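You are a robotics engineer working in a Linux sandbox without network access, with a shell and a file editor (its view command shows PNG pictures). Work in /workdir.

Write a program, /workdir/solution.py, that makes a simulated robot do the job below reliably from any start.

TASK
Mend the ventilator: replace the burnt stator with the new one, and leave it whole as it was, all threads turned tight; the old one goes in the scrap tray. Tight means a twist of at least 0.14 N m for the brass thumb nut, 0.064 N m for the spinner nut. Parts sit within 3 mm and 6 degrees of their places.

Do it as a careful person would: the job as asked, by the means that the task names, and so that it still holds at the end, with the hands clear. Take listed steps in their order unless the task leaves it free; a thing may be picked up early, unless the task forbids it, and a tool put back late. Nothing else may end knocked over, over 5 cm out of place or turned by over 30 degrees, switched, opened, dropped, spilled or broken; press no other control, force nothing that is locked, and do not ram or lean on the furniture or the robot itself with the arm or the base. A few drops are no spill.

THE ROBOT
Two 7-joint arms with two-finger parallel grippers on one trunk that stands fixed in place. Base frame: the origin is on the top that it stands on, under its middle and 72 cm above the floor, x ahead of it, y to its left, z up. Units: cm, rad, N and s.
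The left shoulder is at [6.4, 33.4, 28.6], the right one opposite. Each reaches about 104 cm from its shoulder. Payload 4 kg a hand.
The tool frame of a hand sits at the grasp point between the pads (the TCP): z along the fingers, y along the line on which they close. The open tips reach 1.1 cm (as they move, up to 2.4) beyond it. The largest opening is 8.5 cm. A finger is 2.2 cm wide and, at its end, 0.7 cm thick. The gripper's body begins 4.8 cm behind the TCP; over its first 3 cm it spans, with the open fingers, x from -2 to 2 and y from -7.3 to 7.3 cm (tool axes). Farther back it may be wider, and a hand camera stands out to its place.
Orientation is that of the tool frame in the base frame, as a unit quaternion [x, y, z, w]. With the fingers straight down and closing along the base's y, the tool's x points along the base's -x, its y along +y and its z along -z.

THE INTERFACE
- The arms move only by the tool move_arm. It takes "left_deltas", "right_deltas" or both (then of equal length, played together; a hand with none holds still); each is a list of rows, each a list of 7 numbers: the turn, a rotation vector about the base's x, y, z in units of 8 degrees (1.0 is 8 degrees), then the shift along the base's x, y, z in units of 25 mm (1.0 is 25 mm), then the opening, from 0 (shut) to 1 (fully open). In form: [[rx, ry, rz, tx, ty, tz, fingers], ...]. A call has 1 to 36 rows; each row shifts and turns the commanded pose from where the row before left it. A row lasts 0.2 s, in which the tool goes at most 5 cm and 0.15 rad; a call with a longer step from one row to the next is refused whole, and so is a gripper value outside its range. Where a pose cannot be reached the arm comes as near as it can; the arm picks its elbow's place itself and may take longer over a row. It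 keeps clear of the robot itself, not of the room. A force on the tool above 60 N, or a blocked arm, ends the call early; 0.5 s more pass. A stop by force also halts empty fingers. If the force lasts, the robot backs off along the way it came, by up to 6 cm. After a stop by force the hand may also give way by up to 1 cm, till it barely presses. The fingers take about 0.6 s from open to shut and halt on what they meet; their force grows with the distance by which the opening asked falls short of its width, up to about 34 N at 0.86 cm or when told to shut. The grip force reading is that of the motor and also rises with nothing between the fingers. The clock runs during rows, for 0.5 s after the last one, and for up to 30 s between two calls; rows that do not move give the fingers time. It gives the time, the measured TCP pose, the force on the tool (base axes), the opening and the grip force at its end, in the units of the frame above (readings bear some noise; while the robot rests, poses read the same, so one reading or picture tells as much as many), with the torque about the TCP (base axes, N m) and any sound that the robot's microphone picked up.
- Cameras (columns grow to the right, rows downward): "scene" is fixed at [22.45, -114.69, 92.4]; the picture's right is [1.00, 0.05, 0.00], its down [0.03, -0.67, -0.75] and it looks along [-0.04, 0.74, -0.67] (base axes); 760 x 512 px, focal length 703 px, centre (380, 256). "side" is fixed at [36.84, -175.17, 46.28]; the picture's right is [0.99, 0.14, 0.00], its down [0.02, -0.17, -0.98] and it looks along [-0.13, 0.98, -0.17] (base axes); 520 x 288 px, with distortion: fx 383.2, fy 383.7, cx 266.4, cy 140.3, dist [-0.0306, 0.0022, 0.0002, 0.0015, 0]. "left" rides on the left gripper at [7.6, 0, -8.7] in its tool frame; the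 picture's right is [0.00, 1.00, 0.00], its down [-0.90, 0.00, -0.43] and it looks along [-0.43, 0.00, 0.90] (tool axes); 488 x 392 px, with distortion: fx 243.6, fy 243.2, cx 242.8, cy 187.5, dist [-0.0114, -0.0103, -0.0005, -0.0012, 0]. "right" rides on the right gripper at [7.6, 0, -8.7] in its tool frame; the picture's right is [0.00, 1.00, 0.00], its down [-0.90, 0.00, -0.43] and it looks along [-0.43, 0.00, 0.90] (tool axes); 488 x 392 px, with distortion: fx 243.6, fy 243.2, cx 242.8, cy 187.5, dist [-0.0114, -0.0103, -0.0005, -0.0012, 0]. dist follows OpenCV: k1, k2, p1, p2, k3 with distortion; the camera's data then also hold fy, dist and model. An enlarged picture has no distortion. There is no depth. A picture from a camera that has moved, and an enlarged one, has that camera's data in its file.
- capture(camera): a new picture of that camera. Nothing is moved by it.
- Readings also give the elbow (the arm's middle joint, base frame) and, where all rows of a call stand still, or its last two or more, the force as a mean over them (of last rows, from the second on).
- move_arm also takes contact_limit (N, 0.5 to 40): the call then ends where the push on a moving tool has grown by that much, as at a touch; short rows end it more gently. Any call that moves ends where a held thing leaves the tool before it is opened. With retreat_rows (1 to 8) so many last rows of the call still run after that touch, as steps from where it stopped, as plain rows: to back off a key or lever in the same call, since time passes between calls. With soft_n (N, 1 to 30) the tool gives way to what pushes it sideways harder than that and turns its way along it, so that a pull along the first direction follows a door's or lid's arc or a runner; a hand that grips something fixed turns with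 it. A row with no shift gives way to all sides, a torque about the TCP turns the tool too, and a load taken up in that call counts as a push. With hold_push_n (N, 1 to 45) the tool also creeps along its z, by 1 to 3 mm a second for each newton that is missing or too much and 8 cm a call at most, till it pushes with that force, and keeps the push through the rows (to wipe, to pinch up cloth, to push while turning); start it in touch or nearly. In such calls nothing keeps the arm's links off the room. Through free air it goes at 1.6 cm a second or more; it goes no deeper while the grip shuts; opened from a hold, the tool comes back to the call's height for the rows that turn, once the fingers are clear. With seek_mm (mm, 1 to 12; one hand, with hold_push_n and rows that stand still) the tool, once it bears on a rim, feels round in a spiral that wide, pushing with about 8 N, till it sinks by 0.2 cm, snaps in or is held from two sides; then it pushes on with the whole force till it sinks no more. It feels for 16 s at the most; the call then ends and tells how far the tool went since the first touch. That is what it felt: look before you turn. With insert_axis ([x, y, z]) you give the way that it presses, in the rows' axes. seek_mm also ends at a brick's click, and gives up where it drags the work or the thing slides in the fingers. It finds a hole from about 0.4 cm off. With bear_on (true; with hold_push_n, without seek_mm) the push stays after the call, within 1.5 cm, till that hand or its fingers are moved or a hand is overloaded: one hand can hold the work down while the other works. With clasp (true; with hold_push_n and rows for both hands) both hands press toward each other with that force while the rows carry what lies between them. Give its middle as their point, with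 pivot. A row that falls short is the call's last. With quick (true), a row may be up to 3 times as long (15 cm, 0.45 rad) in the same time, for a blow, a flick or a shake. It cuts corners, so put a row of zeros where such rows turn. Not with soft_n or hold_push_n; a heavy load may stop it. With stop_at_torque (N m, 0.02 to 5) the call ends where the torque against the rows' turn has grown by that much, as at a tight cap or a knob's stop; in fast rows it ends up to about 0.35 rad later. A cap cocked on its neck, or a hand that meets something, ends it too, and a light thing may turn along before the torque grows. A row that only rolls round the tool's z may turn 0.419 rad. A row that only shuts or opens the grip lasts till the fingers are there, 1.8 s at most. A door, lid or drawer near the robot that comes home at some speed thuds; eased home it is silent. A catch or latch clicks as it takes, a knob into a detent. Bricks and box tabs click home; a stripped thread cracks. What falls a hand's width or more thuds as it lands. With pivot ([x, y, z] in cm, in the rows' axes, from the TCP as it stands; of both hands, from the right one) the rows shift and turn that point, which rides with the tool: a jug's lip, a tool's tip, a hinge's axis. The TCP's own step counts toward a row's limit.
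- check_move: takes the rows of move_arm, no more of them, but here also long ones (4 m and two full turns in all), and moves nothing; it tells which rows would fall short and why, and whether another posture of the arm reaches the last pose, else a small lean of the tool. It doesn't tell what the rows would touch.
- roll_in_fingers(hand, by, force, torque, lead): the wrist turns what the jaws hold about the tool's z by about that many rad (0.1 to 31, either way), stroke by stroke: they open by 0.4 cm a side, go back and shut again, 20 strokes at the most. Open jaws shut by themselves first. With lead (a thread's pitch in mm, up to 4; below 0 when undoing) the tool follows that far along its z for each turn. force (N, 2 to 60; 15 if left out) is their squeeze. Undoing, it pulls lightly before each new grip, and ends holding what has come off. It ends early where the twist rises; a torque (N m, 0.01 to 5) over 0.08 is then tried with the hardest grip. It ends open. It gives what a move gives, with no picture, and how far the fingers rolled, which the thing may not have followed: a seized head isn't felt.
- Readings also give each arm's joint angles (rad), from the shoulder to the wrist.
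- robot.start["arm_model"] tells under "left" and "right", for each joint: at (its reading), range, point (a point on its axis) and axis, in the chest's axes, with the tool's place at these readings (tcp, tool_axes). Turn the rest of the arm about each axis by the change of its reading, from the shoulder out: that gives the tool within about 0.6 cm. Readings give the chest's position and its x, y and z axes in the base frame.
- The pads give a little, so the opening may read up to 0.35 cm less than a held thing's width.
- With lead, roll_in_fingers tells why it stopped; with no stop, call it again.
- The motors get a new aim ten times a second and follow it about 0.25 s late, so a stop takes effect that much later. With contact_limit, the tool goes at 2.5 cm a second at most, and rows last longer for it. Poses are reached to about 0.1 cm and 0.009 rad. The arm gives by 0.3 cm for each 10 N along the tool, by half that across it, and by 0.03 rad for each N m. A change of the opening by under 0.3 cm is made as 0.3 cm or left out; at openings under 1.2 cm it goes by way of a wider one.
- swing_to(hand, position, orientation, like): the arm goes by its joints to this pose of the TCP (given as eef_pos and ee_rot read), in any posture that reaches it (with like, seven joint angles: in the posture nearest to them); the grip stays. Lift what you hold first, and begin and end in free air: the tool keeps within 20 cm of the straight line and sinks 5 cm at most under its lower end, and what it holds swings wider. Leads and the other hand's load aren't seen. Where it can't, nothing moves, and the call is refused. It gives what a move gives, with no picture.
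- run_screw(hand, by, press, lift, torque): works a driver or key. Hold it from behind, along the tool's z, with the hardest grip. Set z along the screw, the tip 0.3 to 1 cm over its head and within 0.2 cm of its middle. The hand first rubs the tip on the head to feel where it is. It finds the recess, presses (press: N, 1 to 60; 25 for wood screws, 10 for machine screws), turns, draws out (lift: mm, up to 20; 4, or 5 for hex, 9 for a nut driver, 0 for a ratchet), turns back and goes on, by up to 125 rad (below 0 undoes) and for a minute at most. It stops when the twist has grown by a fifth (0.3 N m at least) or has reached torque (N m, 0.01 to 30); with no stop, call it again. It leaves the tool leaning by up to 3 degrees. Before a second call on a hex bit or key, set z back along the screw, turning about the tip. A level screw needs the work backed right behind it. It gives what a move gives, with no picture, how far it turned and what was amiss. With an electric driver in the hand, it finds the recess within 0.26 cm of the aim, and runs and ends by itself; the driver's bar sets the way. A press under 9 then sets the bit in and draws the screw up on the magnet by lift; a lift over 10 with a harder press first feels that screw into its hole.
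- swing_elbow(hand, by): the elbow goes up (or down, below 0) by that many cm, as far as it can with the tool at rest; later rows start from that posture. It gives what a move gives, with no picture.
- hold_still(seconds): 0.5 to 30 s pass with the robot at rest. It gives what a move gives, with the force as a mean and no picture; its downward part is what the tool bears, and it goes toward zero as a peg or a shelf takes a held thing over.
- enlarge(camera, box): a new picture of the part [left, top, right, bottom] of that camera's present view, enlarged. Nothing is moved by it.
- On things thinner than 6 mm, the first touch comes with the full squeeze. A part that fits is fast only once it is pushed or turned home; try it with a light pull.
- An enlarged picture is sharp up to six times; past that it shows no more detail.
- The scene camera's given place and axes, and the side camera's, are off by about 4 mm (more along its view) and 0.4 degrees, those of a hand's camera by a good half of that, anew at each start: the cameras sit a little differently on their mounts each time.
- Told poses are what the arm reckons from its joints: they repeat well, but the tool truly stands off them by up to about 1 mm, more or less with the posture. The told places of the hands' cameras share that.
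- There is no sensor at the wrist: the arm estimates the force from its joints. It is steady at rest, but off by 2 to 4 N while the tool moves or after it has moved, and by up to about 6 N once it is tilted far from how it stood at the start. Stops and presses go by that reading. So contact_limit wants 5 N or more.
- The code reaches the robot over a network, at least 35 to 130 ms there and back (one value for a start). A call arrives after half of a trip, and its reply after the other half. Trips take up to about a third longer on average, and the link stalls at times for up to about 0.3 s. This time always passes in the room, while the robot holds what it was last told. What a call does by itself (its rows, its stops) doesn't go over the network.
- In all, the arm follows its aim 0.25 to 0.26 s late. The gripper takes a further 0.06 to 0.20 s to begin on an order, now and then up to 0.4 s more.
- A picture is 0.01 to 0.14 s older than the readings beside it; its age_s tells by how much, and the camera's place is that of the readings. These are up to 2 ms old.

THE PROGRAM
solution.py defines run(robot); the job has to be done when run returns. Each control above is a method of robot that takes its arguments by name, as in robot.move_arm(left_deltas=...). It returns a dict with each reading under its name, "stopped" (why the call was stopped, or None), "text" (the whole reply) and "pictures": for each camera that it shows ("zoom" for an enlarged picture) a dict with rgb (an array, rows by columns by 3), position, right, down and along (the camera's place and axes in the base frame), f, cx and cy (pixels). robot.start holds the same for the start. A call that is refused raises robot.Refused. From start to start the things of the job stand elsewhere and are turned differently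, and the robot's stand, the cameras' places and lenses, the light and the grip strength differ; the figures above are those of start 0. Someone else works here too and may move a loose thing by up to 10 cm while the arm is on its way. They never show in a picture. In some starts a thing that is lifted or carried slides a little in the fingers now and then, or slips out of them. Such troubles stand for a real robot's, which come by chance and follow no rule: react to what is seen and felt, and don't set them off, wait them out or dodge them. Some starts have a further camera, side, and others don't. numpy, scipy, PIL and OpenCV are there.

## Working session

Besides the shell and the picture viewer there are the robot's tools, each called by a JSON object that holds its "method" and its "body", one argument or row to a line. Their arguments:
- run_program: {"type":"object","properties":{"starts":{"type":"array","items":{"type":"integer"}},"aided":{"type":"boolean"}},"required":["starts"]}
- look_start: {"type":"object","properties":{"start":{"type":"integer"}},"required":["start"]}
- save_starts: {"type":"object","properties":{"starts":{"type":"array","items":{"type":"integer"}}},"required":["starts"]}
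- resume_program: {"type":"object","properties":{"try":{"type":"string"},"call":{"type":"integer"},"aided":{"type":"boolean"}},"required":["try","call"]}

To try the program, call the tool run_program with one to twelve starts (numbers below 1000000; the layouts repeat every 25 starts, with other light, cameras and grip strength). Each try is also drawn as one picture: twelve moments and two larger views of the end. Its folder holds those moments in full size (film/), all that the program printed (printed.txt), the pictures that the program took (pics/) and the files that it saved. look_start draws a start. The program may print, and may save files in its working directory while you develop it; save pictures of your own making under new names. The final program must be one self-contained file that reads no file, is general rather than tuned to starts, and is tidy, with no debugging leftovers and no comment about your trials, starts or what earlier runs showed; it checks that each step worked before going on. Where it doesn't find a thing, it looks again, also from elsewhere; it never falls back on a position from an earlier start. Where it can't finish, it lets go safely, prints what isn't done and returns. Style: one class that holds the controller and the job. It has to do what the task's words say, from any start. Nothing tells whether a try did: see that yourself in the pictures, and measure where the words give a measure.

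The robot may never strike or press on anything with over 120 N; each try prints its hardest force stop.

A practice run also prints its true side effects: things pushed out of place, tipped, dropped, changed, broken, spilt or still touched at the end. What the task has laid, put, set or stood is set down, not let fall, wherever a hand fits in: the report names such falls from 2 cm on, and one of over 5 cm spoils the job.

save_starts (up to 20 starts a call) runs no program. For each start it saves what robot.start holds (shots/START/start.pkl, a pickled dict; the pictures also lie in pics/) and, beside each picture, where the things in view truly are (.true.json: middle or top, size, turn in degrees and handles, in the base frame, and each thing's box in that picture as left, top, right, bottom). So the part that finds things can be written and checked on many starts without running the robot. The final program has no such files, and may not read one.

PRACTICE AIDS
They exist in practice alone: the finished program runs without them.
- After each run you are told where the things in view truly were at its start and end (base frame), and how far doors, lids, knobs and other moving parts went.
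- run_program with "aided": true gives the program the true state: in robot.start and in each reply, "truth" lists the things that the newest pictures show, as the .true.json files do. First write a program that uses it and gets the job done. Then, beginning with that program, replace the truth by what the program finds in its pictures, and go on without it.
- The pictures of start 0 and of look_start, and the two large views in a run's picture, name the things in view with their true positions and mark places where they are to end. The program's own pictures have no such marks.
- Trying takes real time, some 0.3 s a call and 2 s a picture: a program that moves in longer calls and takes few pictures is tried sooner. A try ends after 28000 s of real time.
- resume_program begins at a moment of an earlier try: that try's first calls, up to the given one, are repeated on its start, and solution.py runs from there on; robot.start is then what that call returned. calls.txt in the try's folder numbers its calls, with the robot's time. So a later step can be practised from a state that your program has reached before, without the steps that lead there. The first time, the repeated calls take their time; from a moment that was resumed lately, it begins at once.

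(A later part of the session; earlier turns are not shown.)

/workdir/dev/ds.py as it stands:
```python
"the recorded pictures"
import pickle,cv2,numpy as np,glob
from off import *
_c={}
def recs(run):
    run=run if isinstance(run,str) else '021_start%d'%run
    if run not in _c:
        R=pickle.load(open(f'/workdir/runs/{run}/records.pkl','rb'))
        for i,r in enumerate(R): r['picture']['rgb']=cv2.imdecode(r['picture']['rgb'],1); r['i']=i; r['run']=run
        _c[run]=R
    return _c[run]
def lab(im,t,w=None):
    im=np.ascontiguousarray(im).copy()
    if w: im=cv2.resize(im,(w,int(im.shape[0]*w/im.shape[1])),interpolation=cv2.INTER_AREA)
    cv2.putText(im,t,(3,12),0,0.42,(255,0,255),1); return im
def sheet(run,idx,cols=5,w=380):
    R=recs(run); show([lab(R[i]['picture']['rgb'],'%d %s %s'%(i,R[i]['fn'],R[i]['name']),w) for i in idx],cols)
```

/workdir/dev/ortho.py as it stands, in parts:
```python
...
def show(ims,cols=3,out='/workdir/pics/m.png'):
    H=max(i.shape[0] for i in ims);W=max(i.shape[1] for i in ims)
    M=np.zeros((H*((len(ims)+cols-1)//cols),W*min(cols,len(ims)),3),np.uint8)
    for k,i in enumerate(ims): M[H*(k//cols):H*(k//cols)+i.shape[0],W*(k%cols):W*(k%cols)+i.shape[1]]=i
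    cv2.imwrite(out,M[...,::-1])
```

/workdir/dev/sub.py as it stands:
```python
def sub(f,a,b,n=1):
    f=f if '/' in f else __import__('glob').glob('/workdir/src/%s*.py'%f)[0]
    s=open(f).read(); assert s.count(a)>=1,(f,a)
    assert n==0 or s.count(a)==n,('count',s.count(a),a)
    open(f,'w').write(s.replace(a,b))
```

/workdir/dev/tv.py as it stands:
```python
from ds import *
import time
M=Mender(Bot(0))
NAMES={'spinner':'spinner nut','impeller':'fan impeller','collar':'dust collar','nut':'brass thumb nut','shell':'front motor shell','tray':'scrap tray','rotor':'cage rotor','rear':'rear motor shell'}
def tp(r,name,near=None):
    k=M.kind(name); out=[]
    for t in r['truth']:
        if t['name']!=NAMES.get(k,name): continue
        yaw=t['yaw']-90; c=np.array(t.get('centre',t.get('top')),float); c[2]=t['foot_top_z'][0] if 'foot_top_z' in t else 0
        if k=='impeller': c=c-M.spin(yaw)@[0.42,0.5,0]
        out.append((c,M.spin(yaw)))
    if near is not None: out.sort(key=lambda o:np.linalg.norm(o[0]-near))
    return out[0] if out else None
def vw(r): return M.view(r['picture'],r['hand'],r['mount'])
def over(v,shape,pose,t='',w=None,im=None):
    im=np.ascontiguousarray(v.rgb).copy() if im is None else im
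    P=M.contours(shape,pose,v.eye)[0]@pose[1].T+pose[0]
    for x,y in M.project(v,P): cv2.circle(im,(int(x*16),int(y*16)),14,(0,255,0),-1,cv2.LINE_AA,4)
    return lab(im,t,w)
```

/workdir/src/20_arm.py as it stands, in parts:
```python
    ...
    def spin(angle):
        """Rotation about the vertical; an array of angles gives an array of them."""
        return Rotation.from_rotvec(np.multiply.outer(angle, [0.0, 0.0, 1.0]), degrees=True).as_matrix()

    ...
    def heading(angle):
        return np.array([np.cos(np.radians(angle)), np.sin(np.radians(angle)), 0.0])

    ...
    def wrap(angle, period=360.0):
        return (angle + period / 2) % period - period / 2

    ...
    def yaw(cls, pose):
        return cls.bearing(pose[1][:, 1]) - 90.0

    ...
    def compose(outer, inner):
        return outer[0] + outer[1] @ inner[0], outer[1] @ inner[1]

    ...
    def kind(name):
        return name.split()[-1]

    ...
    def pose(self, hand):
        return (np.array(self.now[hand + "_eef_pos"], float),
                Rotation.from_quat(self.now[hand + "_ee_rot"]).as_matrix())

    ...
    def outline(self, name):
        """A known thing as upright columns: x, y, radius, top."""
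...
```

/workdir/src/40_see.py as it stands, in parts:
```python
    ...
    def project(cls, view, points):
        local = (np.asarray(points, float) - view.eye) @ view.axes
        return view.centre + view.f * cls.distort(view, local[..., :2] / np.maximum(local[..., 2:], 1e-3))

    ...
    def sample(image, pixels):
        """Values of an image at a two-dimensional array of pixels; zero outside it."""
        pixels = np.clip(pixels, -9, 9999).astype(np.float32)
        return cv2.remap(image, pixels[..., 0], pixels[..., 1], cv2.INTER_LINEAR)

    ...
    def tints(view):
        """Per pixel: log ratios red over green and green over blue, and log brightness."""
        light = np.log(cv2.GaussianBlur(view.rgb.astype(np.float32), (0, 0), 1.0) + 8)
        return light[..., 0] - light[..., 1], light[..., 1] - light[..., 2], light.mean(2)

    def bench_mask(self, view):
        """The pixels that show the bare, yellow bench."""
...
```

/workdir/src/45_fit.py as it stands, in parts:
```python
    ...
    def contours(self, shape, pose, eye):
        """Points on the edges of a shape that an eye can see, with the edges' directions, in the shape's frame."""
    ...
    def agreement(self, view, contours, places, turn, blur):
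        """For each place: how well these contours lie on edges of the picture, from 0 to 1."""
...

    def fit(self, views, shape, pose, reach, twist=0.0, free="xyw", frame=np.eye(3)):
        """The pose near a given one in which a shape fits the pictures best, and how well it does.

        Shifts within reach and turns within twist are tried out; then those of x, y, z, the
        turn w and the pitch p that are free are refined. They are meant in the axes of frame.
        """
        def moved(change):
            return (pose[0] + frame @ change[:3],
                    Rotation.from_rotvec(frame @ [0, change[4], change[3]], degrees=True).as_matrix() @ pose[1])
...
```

View /workdir/pics/m.png

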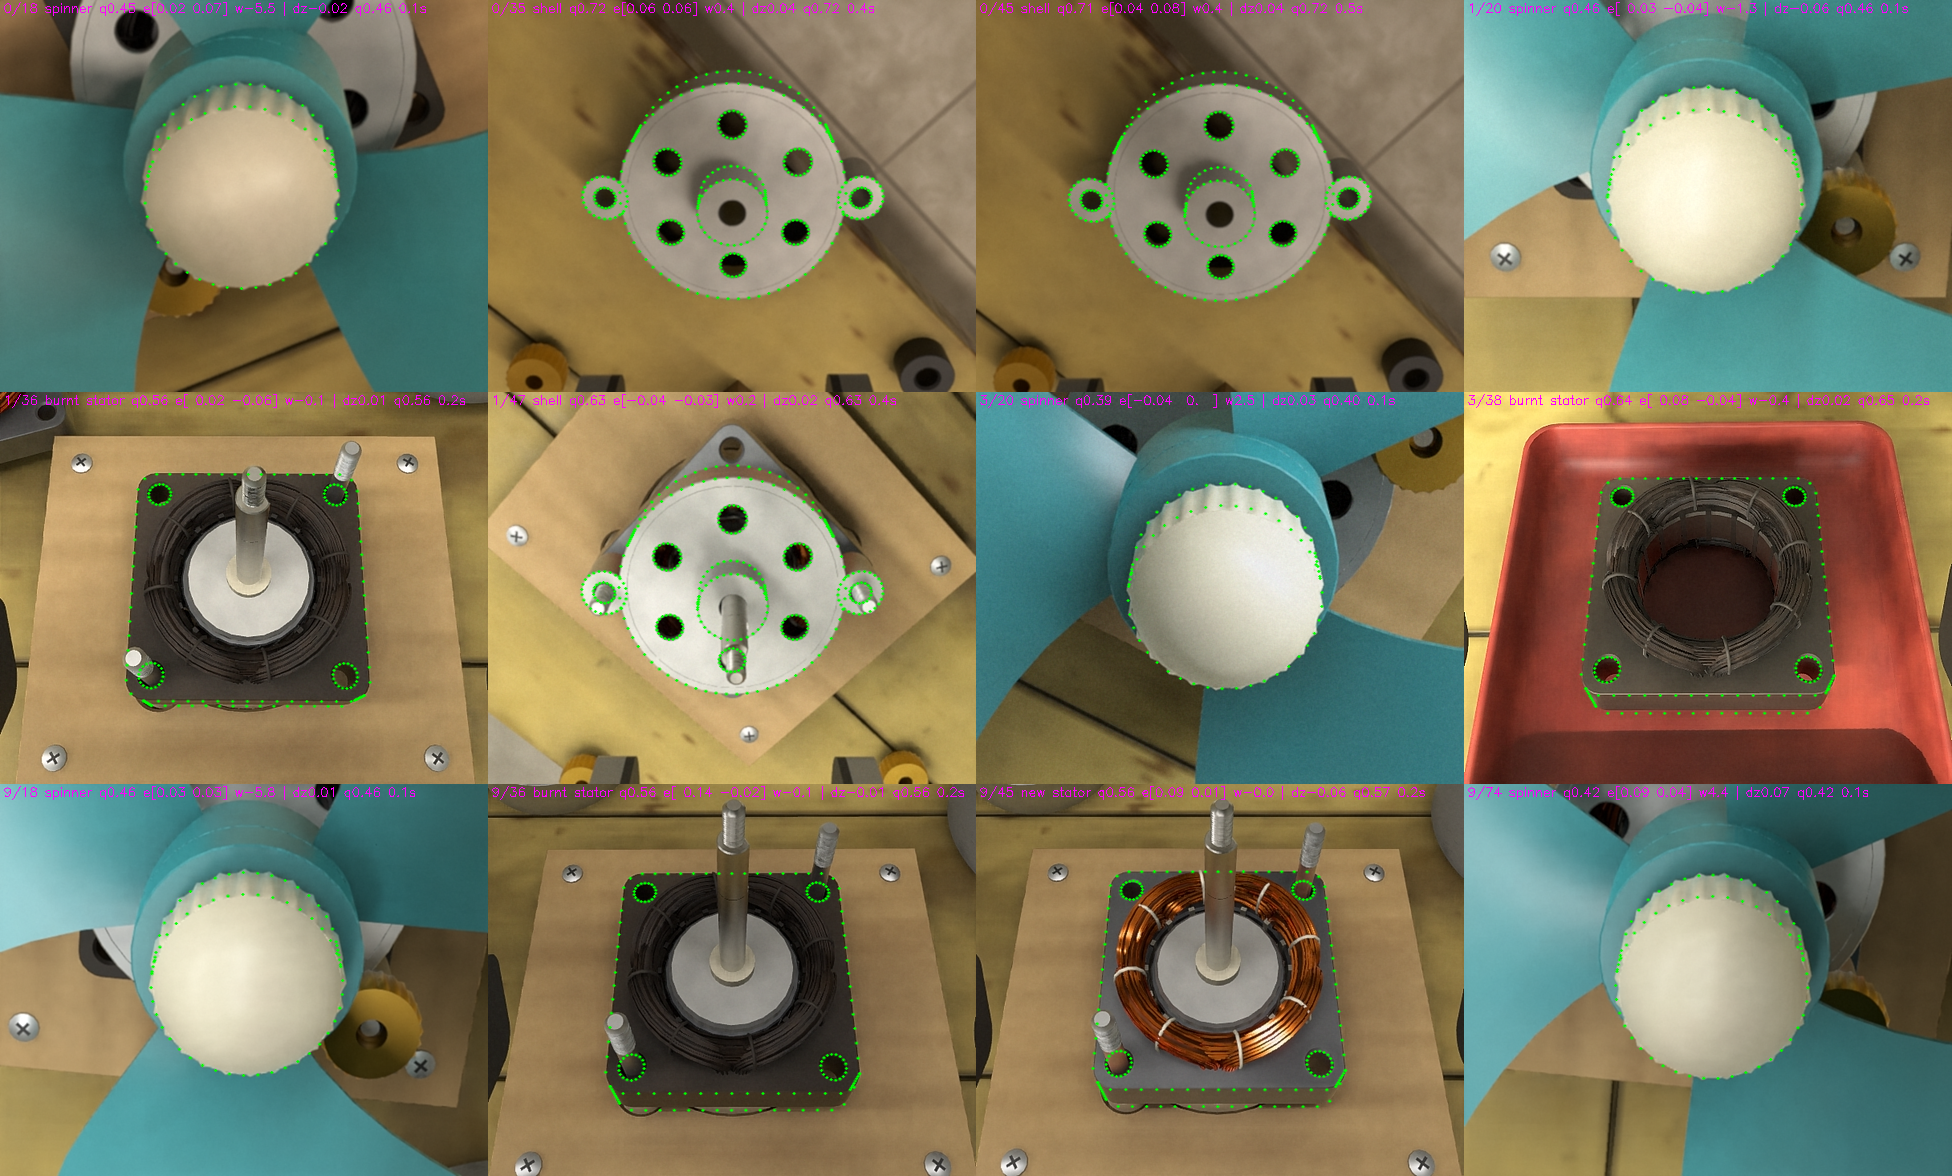

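```bash
cd /workdir/dev && python3 - <<'E'
from sub import sub
sub('10','(0, 0, 0.64, 1.15, 3.15, 3.03, 3.03)] + [(x, y, 0.37, 3.15, 3.15)','(0, 0, 0.64, 1.3, 3.11, 3.03, 3.03)] + [(x, y, 0.37, 3.11, 3.11)')
E
cat > t3.py <<'E'
from tv import *
ims=[]
M.SHAPES['studs']=[(x,-x,0.3,5.4,8.7) for x in(-2.93,2.93)]+[(x,-x,0.2,8.8,8.8) for x in(-2.93,2.93)]+[(0,0,2.15,5.2,5.2),(0,0,0.4,6,12.4),(0,0,0.25,12.4,13.7),(0,0,0.17,13.8,13.8)]
for k in (0,1,9):
  for r in recs(k):
    if r['fn']!='seat' or r['name'] in('spinner','second nut'): continue
    v=vw(r); t=tp(r,'rear'); t=(t[0]*[1,1,0],t[1])
    im=over(v,'studs',t,'%d/%d %s'%(k,r['i'],r['name'])); ims.append(im)
show(ims[:12],4)
E
python3 t3.py
```

```text
(no output)
```

View /workdir/pics/m.png

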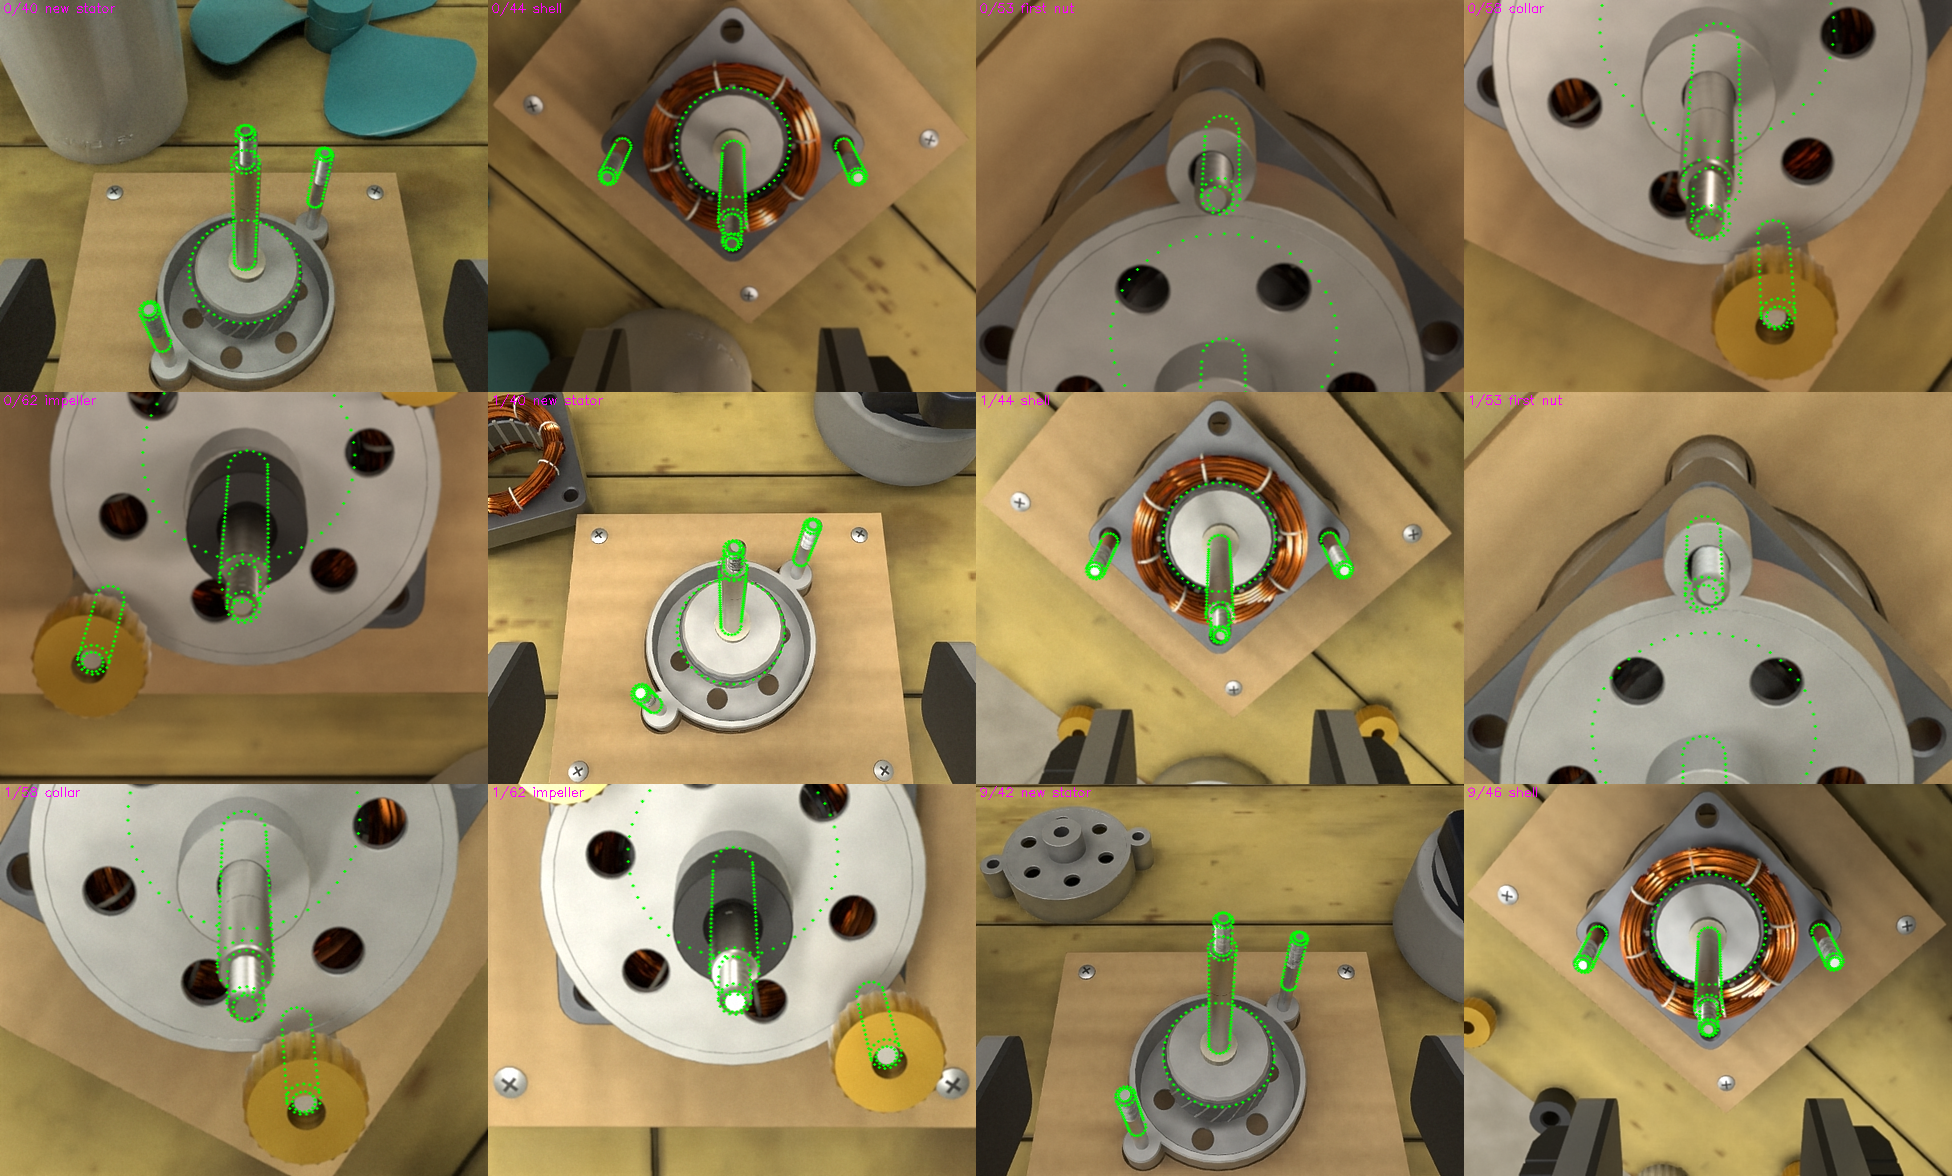

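```bash
cd /workdir/dev && cat > t4.py <<'E'
from tv import *
def data(names):
    out=[]
    for k in (0,1,3,9):
      for r in recs(k):
        if r['fn']!='seat' or M.kind(r['name']) not in names: continue
        t=tp(r,'rear'); t=(t[0]*[1,1,0]+t[1]@M.STUDS.get(r['name'],np.zeros(3)),t[1]); out.append([vw(r),t,r])
    return out
def tune(kind,names,make,x0,steps,free,rounds=3):
    D=data(names); x=np.array(x0,float)
    for it in range(rounds):
        M.SHAPES[kind]=make(*x)
        P=[M.fit([v],kind,t,0.15,0,free) for v,t,r in D]
        print(kind,x.round(3),np.mean([q for p,q in P]).round(3))
        for j,st in enumerate(steps):
            sc=[]; c=x[j]+st*np.arange(-6,7)
            for val in c:
                y=x.copy(); y[j]=val; M.SHAPES[kind]=make(*y)
                sc.append(np.mean([M.agreement(v,M.contours(kind,p,v.eye),p[0][None],p[1],1.5)[0] for (v,t,r),(p,q) in zip(D,P)]))
            x[j]=c[np.argmax(np.convolve(np.pad(sc,1,mode='edge'),[1,2,1],'valid'))]
    M.SHAPES[kind]=make(*x); rng=np.random.default_rng(0)
    for v,t,r in D:
        p,q=M.fit([v],kind,(t[0]+np.r_[rng.uniform(-.3,.3,2),0],t[1]),0.5,3*('w' in free),free)
        print('  ',r['run'][-1],r['name'],'q%.2f'%q,(p[0]-t[0]).round(2),'w%.1f'%M.wrap(M.yaw(p)-M.yaw(t)))
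        c=M.project(v,p[0]+[0,0,8.3 if kind!='shaft' else 13]).round().astype(int)
        if kind!='studs':
            big=cv2.resize(v.rgb,None,fx=2,fy=2,interpolation=cv2.INTER_CUBIC)
            for a,b in M.project(v,M.contours(kind,p,v.eye)[0]@p[1].T+p[0])*2+0.5: cv2.circle(big,(int(a*16),int(b*16)),12,(0,255,0),-1,cv2.LINE_AA,4)
            ims.append(big[2*c[1]-130:2*c[1]+130,2*c[0]-130:2*c[0]+130])
ims=[]
tune('stud',['nut'],lambda r,z,t,e:[(0,0,r,7.4,z),(0,0,t,8.8,8.8),(0,0,e,7.4,7.4)],[0.27,8.7,0.18,0.73],[.008,.03,.008,.01],'xy')
tune('shaft',['collar','impeller'],lambda r,z,t,R,Z:[(0,0,r,Z,z),(0,0,t,13.8,13.8),(0,0,R,10.2,Z)],[0.25,13.7,0.17,0.4,12.4],[.008,.03,.008,.01,.05],'xy')
tune('studs',['stator','shell'],lambda a,r,z,t,R,Z,rb,zb:[(x,-x,r,5.3,z) for x in(-a,a)]+[(x,-x,t,8.8,8.8) for x in(-a,a)]+[(0,0,R,Z,Z),(0,0,rb,zb,zb)],[2.93,0.27,8.7,0.18,2.0,5.5,0.7,6.0],[.01,.008,.03,.008,.03,.1,.03,.1],'xyw')
show(ims,6)
E
python3 t4.py
```

```text
stud [0.27 8.7  0.18 0.73] 0.463
stud [0.286 8.7   0.188 0.74 ] 0.506
stud [0.294 8.7   0.196 0.74 ] 0.52
   0 second nut q0.54 [0.01 0.06 0.  ] w0.0
   0 first nut q0.51 [0.08 0.11 0.  ] w0.0
   1 second nut q0.53 [-0.02 -0.01  0.  ] w0.0
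   1 first nut q0.54 [-0.01 -0.13  0.  ] w0.0
   9 second nut q0.46 [-0.04  0.02  0.  ] w0.0
   9 first nut q0.54 [ 0.09 -0.03  0.  ] w0.0
shaft [ 0.25 13.7   0.17  0.4  12.4 ] 0.427
shaft [ 0.234 13.67   0.162  0.4   12.4  ] 0.444
shaft [ 0.242 13.67   0.146  0.4   12.4  ] 0.454
   0 collar q0.46 [0.06 0.05 0.  ] w0.0
   0 impeller q0.46 [0.07 0.02 0.  ] w0.0
   1 collar q0.44 [-0.03  0.05  0.  ] w0.0
   1 impeller q0.47 [-0.01  0.02  0.  ] w0.0
   9 collar q0.43 [0.06 0.07 0.  ] w0.0
   9 impeller q0.47 [0.06 0.04 0.  ] w0.0
studs [2.93 0.27 8.7  0.18 2.   5.5  0.7  6.  ] 0.448
studs [2.95  0.286 8.67  0.196 1.97  5.5   0.7   6.   ] 0.489
studs [2.95  0.286 8.67  0.196 1.94  5.6   0.7   6.   ] 0.497
   0 new stator q0.52 [0.03 0.07 0.  ] w-0.0
   0 shell q0.54 [-0.    0.06  0.  ] w0.2
   1 new stator q0.51 [-0.04  0.04  0.  ] w-0.1
   1 shell q0.49 [-0.05 -0.03  0.  ] w-0.3
   3 new stator q0.46 [0.03 0.03 0.  ] w-0.2
   9 new stator q0.51 [ 0.   -0.02  0.  ] w0.0
   9 shell q0.46 [ 0.02 -0.03  0.  ] w0.1
```

View /workdir/pics/m.png

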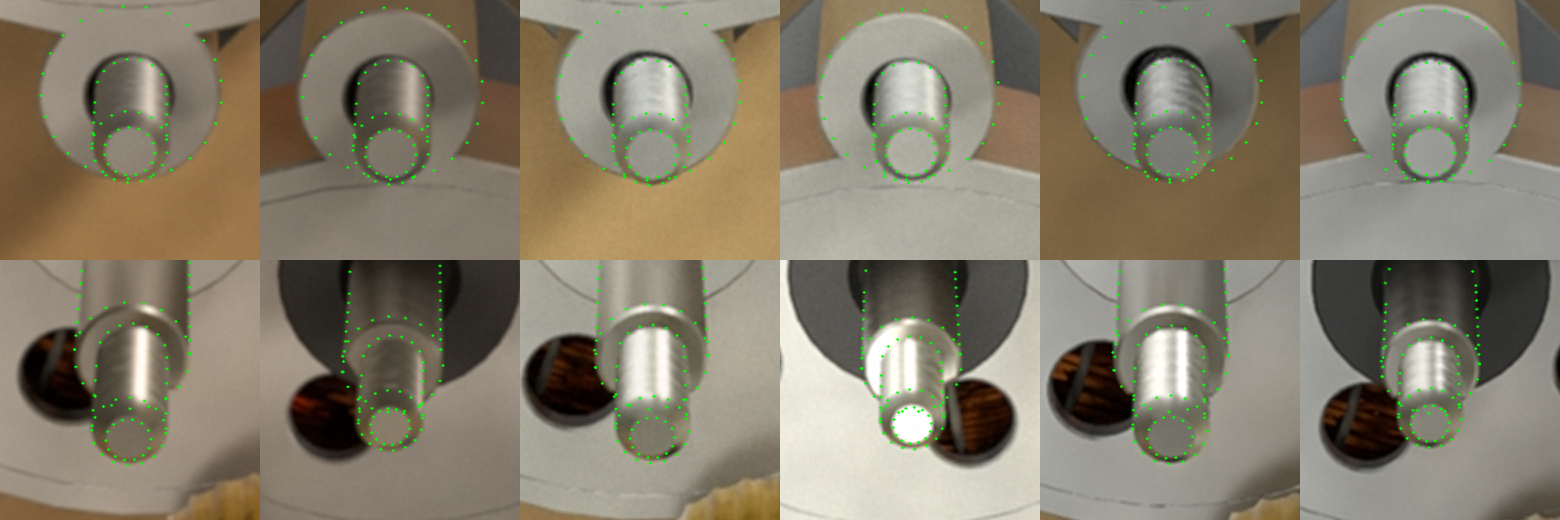

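```bash
cd /workdir/dev && python3 - <<'E'
from sub import sub
sub('10','''        "stud": [(0, 0, 0.3, 7.4, 8.7), (0, 0, 0.2, 8.8, 8.8)]}''','''        "studs": [(x, -x, *rod) for x in (-2.95, 2.95) for rod in ((0.29, 5.3, 8.68), (0.2, 8.8, 8.8))]
                 + [(0, 0, 1.95, 5.55, 5.55), (0, 0, 0.7, 6.0, 6.0)],
        "stud": [(0, 0, 0.29, 7.4, 8.7), (0, 0, 0.2, 8.8, 8.8), (0, 0, 0.74, 7.4, 7.4)],
        "shaft": [(0, 0, 0.4, 10.2, 12.4), (0, 0, 0.24, 12.4, 13.67), (0, 0, 0.15, 13.8, 13.8)]}''')
E
cat > t5.py <<'E'
from tv import *
ims=[]; rng=np.random.default_rng(0)
for k in (0,1,9):
  for r in recs(k):
    if r['fn']!='held': continue
    n=r['name']; kind=M.kind(n); v=vw(r); g=M.compose(r['tool'],r['held']['pose']); F=M.spin(M.yaw(r['tool'])+180); t=tp(r,n,g[0])
    w='w'*(kind in('shell','stator'))
    t0=time.time()
    g2=(g[0]+F@[rng.uniform(-.4,.4),0,rng.uniform(-.6,0)],Rotation.from_rotvec(F@[0,rng.uniform(-4,4),0],degrees=True).as_matrix()@g[1]) if 0 else (g[0]+F@[rng.uniform(-.4,.4),0,rng.uniform(-.6,0)],g[1])
    p,q=M.fit([v],kind,g2,0.8,3*bool(w),'xyzp'+w,F); dt=time.time()-t0
    p2,q2=M.fit([v],kind,g,0.2,0,'xy'+w,F)
    rv=lambda p:(F.T@Rotation.from_matrix(p[1]@g[1].T).as_rotvec(degrees=True)).round(1)
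    s='%d %s free q%.2f %s %s| xy q%.2f %s %s %.1fs'%(k,n,q,(F.T@(p[0]-g[0])).round(2),rv(p)[1:],q2,(F.T@(p2[0]-g[0])).round(2)[:2],rv(p2)[2],dt); print(s,'truth',(F.T@(t[0]-g[0])).round(2))
    ims.append(over(v,kind,p,s))
show(ims[:3]+ims[4:9]+ims[-3:]+ims[14:15],4)
E
python3 t5.py
cat > t6.py <<'E'
from tv import *
spots={'spinner':[(1.0,1.9)],'impeller':[(1.2,3.4),(0.7,3.4)],'collar':[(0.8,1.4)],'nut':[(0.7,1.8)],'shell':[(3.2,2.2),(1.6,2.2)],'stator':[(2.75,4.1)]}
out={}
for k in (0,1,3,9):
  B={}
  for r in recs(k):
    if r['fn']=='snap' and r['i']<18:
        v=vw(r); m=M.bench_mask(v)>0; B.setdefault(r['hand'],[]).append([np.median(t[m]) for t in M.tints(v)])
  print(k,{h:np.median(b,0).round(2).tolist() for h,b in B.items()})
  for r in recs(k):
    if r['fn'] not in('inspect','hub') or (k==3 and r['i']>46): continue
    n=r['name']; kind=M.kind(n); t=tp(r,n,r['things'][n][0]); v=vw(r)
    P=np.array([t[0]+M.heading(a)*rr+[0,0,z] for rr,z in spots[kind] for a in range(0,360,15)])
    T=M.sample(np.dstack(M.tints(v)),M.project(v,P[None]))[0]
    out.setdefault(n if kind=='stator' else kind,[]).append(np.r_[np.median(T,0),np.median(T,0)[:2]-np.median(B[r['hand']],0)[:2]])
for n,a in out.items(): print(n,'min',np.min(a,0).round(2),'max',np.max(a,0).round(2))
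E
python3 t6.py
```

```text
0 {'left': [0.20000000298023224, 0.5699999928474426, 4.860000133514404], 'right': [0.10999999940395355, 0.5699999928474426, 4.929999828338623]}
1 {'left': [0.12999999523162842, 0.5400000214576721, 4.989999771118164], 'right': [0.14000000059604645, 0.5600000023841858, 5.059999942779541]}
3 {'left': [0.12999999523162842, 0.5899999737739563, 4.860000133514404], 'right': [0.10999999940395355, 0.5199999809265137, 4.760000228881836]}Traceback (most recent call last):
  File "/workdir/dev/t5.py", line 13, in <module>
    s='%d %s free q%.2f %s %s| xy q%.2f %s %s %.1fs'%(k,n,q,(F.T@(p[0]-g[0])).round(2),rv(p)[1:],q2,(F.T@(p2[0]-g[0])).round(2)[:2],rv(p2)[2],dt); print(s,'truth',(F.T@(t[0]-g[0])).round(2))
                                                                                       ~~^^^
  File "/workdir/dev/t5.py", line 12, in <lambda>
    rv=lambda p:(F.T@Rotation.from_matrix(p[1]@g[1].T).as_rotvec(degrees=True)).round(1)
                     ^^^^^^^^
NameError: name 'Rotation' is not defined
Traceback (most recent call last):
  File "/workdir/dev/t6.py", line 13, in <module>
    P=np.array([t[0]+M.heading(a)*rr+[0,0,z] for rr,z in spots[kind] for a in range(0,360,15)])
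                ~^^^
TypeError: 'NoneType' object is not subscriptable
```

View /workdir/pics/m.png

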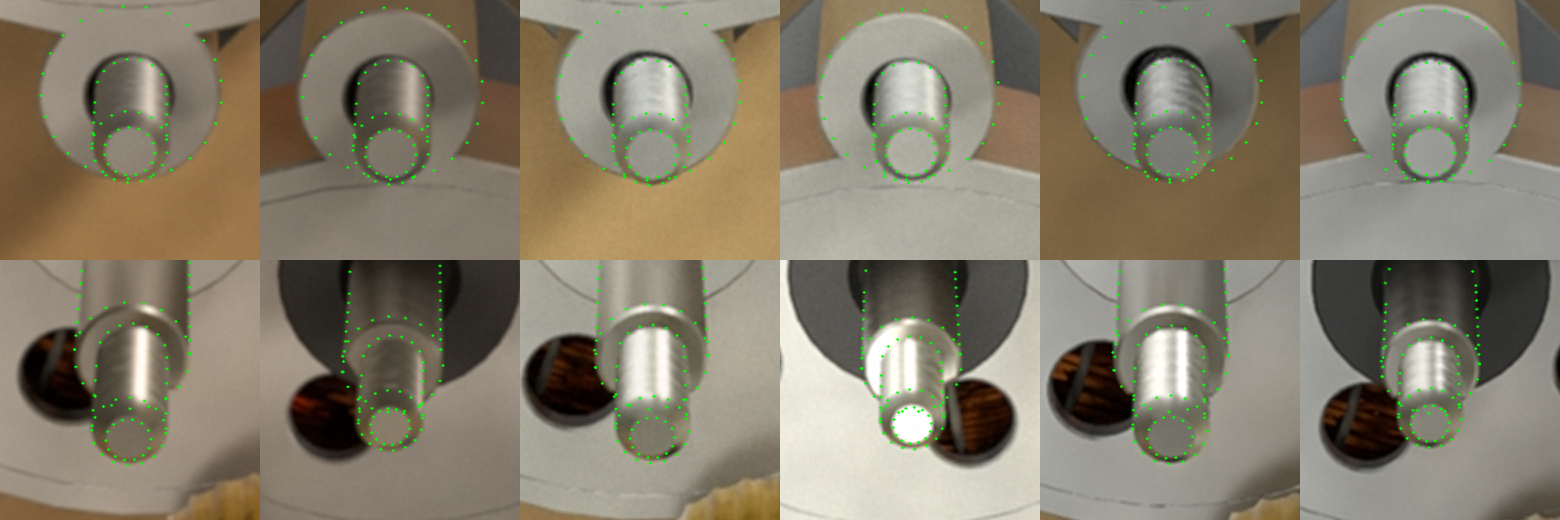

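```bash
cd /workdir/dev && sed -i 's/^import time/import time\nfrom scipy.spatial.transform import Rotation/' tv.py && sed -i 's/^    P=np.array(\[t\[0\]/    if t is None: continue\n    P=np.array([t[0]/' t6.py && python3 t5.py; python3 t6.py | tail -7
```

```text
0 new stator free q0.49 [-0.04  0.04 -0.08] [-0.4 -0. ]| xy q0.46 [-0.08  0.04] 0.0 0.1s truth [-0.01  0.05 -0.09]
0 shell free q0.51 [0.06 0.   0.05] [-0.   0.4]| xy q0.50 [0.04 0.  ] 0.4 0.3s truth [-0.04 -0.03 -0.04]
spinner min [ 0.01  0.11  5.05 -0.1  -0.41] max [ 0.11  0.22  5.42 -0.08 -0.35]
impeller min [-0.69 -0.05  4.3  -0.8  -0.56] max [-0.4   0.07  5.12 -0.53 -0.5 ]
collar min [-0.01  0.    4.   -0.12 -0.52] max [ 0.09  0.1   4.4  -0.11 -0.46]
nut min [0.21 0.9  4.34 0.09 0.38] max [0.32 1.03 4.8  0.13 0.46]
shell min [-0.02  0.02  4.96 -0.13 -0.49] max [ 0.07  0.09  5.37 -0.12 -0.47]
burnt stator min [ 0.09  0.1   3.67 -0.02 -0.43] max [ 0.14  0.16  4.2  -0.   -0.41]
new stator min [0.63 0.78 3.74 0.48 0.22] max [0.74 0.95 4.27 0.6  0.38]Traceback (most recent call last):
  File "/workdir/dev/t5.py", line 10, in <module>
    p,q=M.fit([v],kind,g2,0.8,3*bool(w),'xyzp'+w,F); dt=time.time()-t0
        ~~~~~^^^^^^^^^^^^^^^^^^^^^^^^^^^^^^^^^^^^^^
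  File "sol", line 719, in fit
  File "sol", line 706, in score
  File "sol", line 691, in agreement
  File "sol", line 568, in sample
cv2.error: OpenCV(4.12.0) /io/opencv/modules/imgproc/src/imgwarp.cpp:1713: error: (-215:Assertion failed) dst.cols < SHRT_MAX && dst.rows < SHRT_MAX && src.cols < SHRT_MAX && src.rows < SHRT_MAX in function 'remap'
```

View /workdir/pics/m.png

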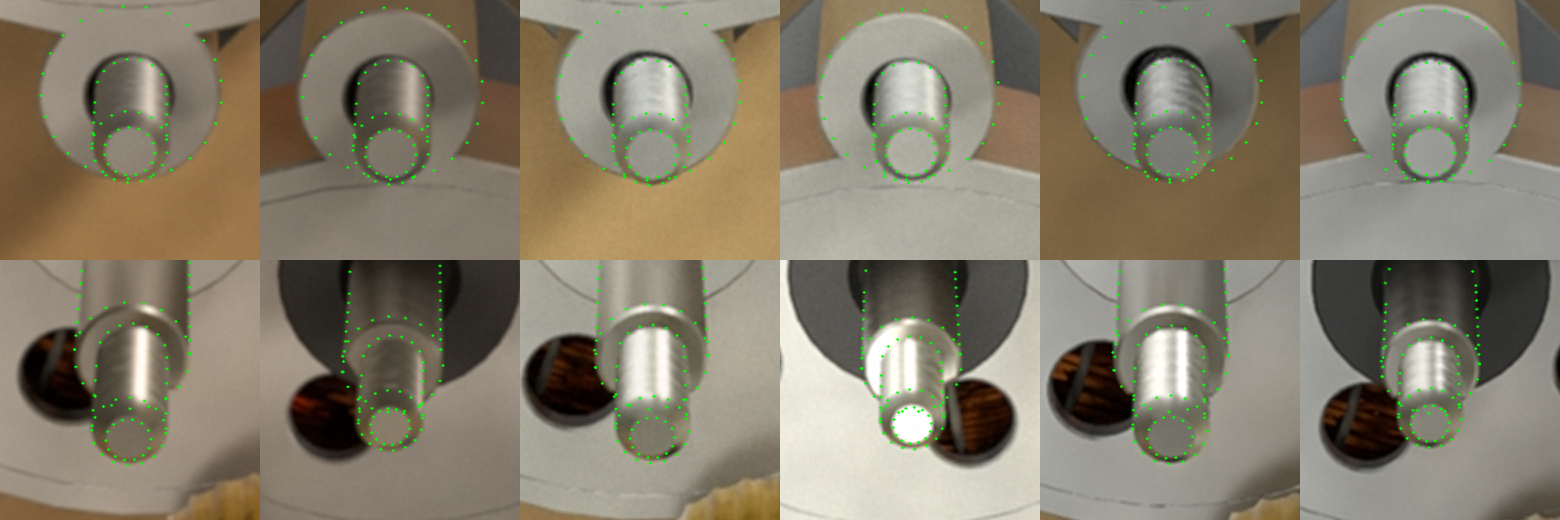

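```bash
cd /workdir/dev && python3 - <<'E'
s=open('/workdir/src/45_fit.py').read()
a=s.index('    def fit(self')
s=s[:a]+'''    def fit(self, views, shape, pose, spans, frame=np.eye(3)):
        """The pose near a given one in which a shape fits the pictures best, and how well it does.

        spans: how far it may lie off along the x, y and z of frame, in yaw and in pitch.
        """
        def moved(change):
            return (pose[0] + frame @ change[:3],
                    Rotation.from_rotvec(frame @ [0, change[4], change[3]], degrees=True).as_matrix() @ pose[1])

        def score(change, shifts, blur):
            place, turn = moved(change)
            return np.mean([self.agreement(view, edges, place + shifts @ frame.T, turn, max(1.0, round(blur * scale, 1)))
                            for view, edges, scale in zip(views, contours, scales)], axis=0)

        spans = np.r_[spans, np.zeros(5 - len(spans))]
        scales = [view.f[0] / np.linalg.norm(view.eye - pose[0]) for view in views]
        size = max(outline[2] + np.hypot(*outline[:2]) + max(outline[5:], default=0) for outline in self.SHAPES[shape])
        step = max(2.5 / max(scales), spans[:3].max() / 20)
        steps = step * np.array([1, 1, 3, 1.5 * np.degrees(1 / size), 3 * np.degrees(1 / size)])
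        ranges = [np.arange(-(span // unit), span // unit + 1) * unit for span, unit in zip(spans, steps)]
        shifts, tries = np.array(list(product(*ranges[:3]))), []
        for angles in product(*ranges[3:]):
            contours = [self.contours(shape, moved(np.r_[0, 0, 0, angles]), view.eye) for view in views]
            scores = score(np.r_[0, 0, 0, angles], shifts, 0.7 * step)
            tries.append((scores.max(), *shifts[scores.argmax()], *angles))
        best, units = np.array(max(tries)[1:]), np.diag(steps)[spans > 0]
        options = dict(xatol=0.02, initial_simplex=0.6 * np.eye(len(units) + 1, len(units), -1))
        for blur in (0.7 * step, 1.3 / max(scales)):
            contours = [self.contours(shape, moved(best), view.eye) for view in views]
            result = minimize(lambda change: -score(best + change @ units, np.zeros((1, 3)), blur)[0],
                              np.zeros(len(units)), method="Nelder-Mead", options=options)
            best = best + result.x @ units
        return moved(best), -result.fun

'''
open('/workdir/src/45_fit.py','w').write(s)
from sub import sub
sub('./t5.py',"0.8,3*bool(w),'xyzp'+w,F)","(0.8,0.15,0.8,3*bool(w),6),F)")
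sub('./t5.py',"0.2,0,'xy'+w,F)","(0.2,0.2,0,1*bool(w)),F)")
sub('./t5.py'," if 0 else (g[0]+F@[rng.uniform(-.4,.4),0,rng.uniform(-.6,0)],g[1])","")
E
python3 t5.py
```

```text
0 new stator free q0.49 [-0.03  0.04 -0.09] [-0.4  0. ]| xy q0.46 [-0.08  0.04] -0.0 0.1s truth [-0.01  0.05 -0.09]
0 shell free q0.51 [0.06 0.   0.05] [-0.   0.4]| xy q0.50 [ 0.04 -0.  ] 0.4 0.2s truth [-0.04 -0.03 -0.04]
0 second nut free q0.60 [-0.01  0.    0.04] [-0.6 -0. ]| xy q0.59 [-0.06  0.  ] 0.0 0.1s truth [-0.01 -0.06 -0.03]
0 first nut free q0.60 [0.05 0.03 0.04] [-1.2 -0. ]| xy q0.59 [-0.02  0.03] 0.0 0.1s truth [ 0.02 -0.08 -0.05]
0 collar free q0.59 [-0.13  0.03 -0.12] [-1.3 -0. ]| xy q0.47 [-0.08  0.02] 0.0 0.1s truth [ 0.   -0.07 -0.02]
0 impeller free q0.55 [-0.12  0.03 -0.15] [ 0.8 -0. ]| xy q0.51 [0.05 0.02] 0.0 0.2s truth [0.   0.01 0.  ]
0 spinner free q0.38 [-0.    0.01  0.09] [6.3 0. ]| xy q0.33 [0.02 0.02] 0.0 0.1s truth [ 0.   -0.01  0.07]
1 new stator free q0.63 [ 0.01  0.06 -0.08] [-0.6 -0.1]| xy q0.59 [-0.02  0.06] -0.1 0.1s truth [ 0.07 -0.01  0.  ]
1 shell free q0.51 [ 0.02 -0.01 -0.04] [ 0.4 -0.2]| xy q0.50 [ 0.06 -0.01] -0.2 0.1s truth [ 0.   -0.01 -0.06]
1 second nut free q0.62 [ 0.12 -0.01 -0.04] [-0.7 -0. ]| xy q0.60 [ 0.13 -0.01] 0.0 0.1s truth [ 0.09  0.08 -0.02]
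1 first nut free q0.59 [ 0.01 -0.01 -0.01] [-0.5 -0. ]| xy q0.58 [ 0.   -0.01] 0.0 0.1s truth [ 0.04  0.05 -0.03]
1 collar free q0.62 [-0.06 -0.01 -0.14] [-1.4  0. ]| xy q0.45 [ 0.03 -0.01] 0.0 0.1s truth [ 0.02  0.   -0.02]
1 impeller free q0.52 [-0.25 -0.03 -0.16] [2.2 0. ]| xy q0.46 [ 0.01 -0.02] 0.0 0.2s truth [0.03 0.01 0.02]
1 spinner free q0.38 [0.18 0.   0.4 ] [ 7.1 -0. ]| xy q0.31 [0.04 0.03] 0.0 0.1s truth [ 0.04 -0.02  0.04]
9 new stator free q0.49 [-0.    0.04 -0.04] [-0.5  0.1]| xy q0.48 [-0.03  0.04] 0.1 0.1s truth [0.04 0.04 0.03]
9 shell free q0.50 [0.09 0.   0.16] [0.5 0.1]| xy q0.40 [0.03 0.01] 0.1 0.2s truth [0.1  0.01 0.01]
9 second nut free q0.60 [0.06 0.03 0.14] [-1.1  0. ]| xy q0.56 [-0.08  0.03] 0.0 0.1s truth [-0.01  0.08 -0.04]
9 first nut free q0.58 [0.01 0.03 0.1 ] [-0.6 -0. ]| xy q0.55 [-0.08  0.03] 0.0 0.1s truth [-0.01  0.02  0.05]
9 collar free q0.62 [-0.05  0.05 -0.04] [-1.3 -0. ]| xy q0.53 [-0.04  0.05] 0.0 0.1s truth [-0.02  0.04 -0.04]
9 impeller free q0.57 [-0.21  0.02 -0.09] [1.7 0. ]| xy q0.53 [-0.04  0.02] 0.0 0.1s truth [-0.03  0.01 -0.07]
9 spinner free q0.39 [0.03 0.04 0.18] [-2.9  0. ]| xy q0.34 [-0.1   0.02] 0.0 0.1s truth [0.01 0.03 0.  ]
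```

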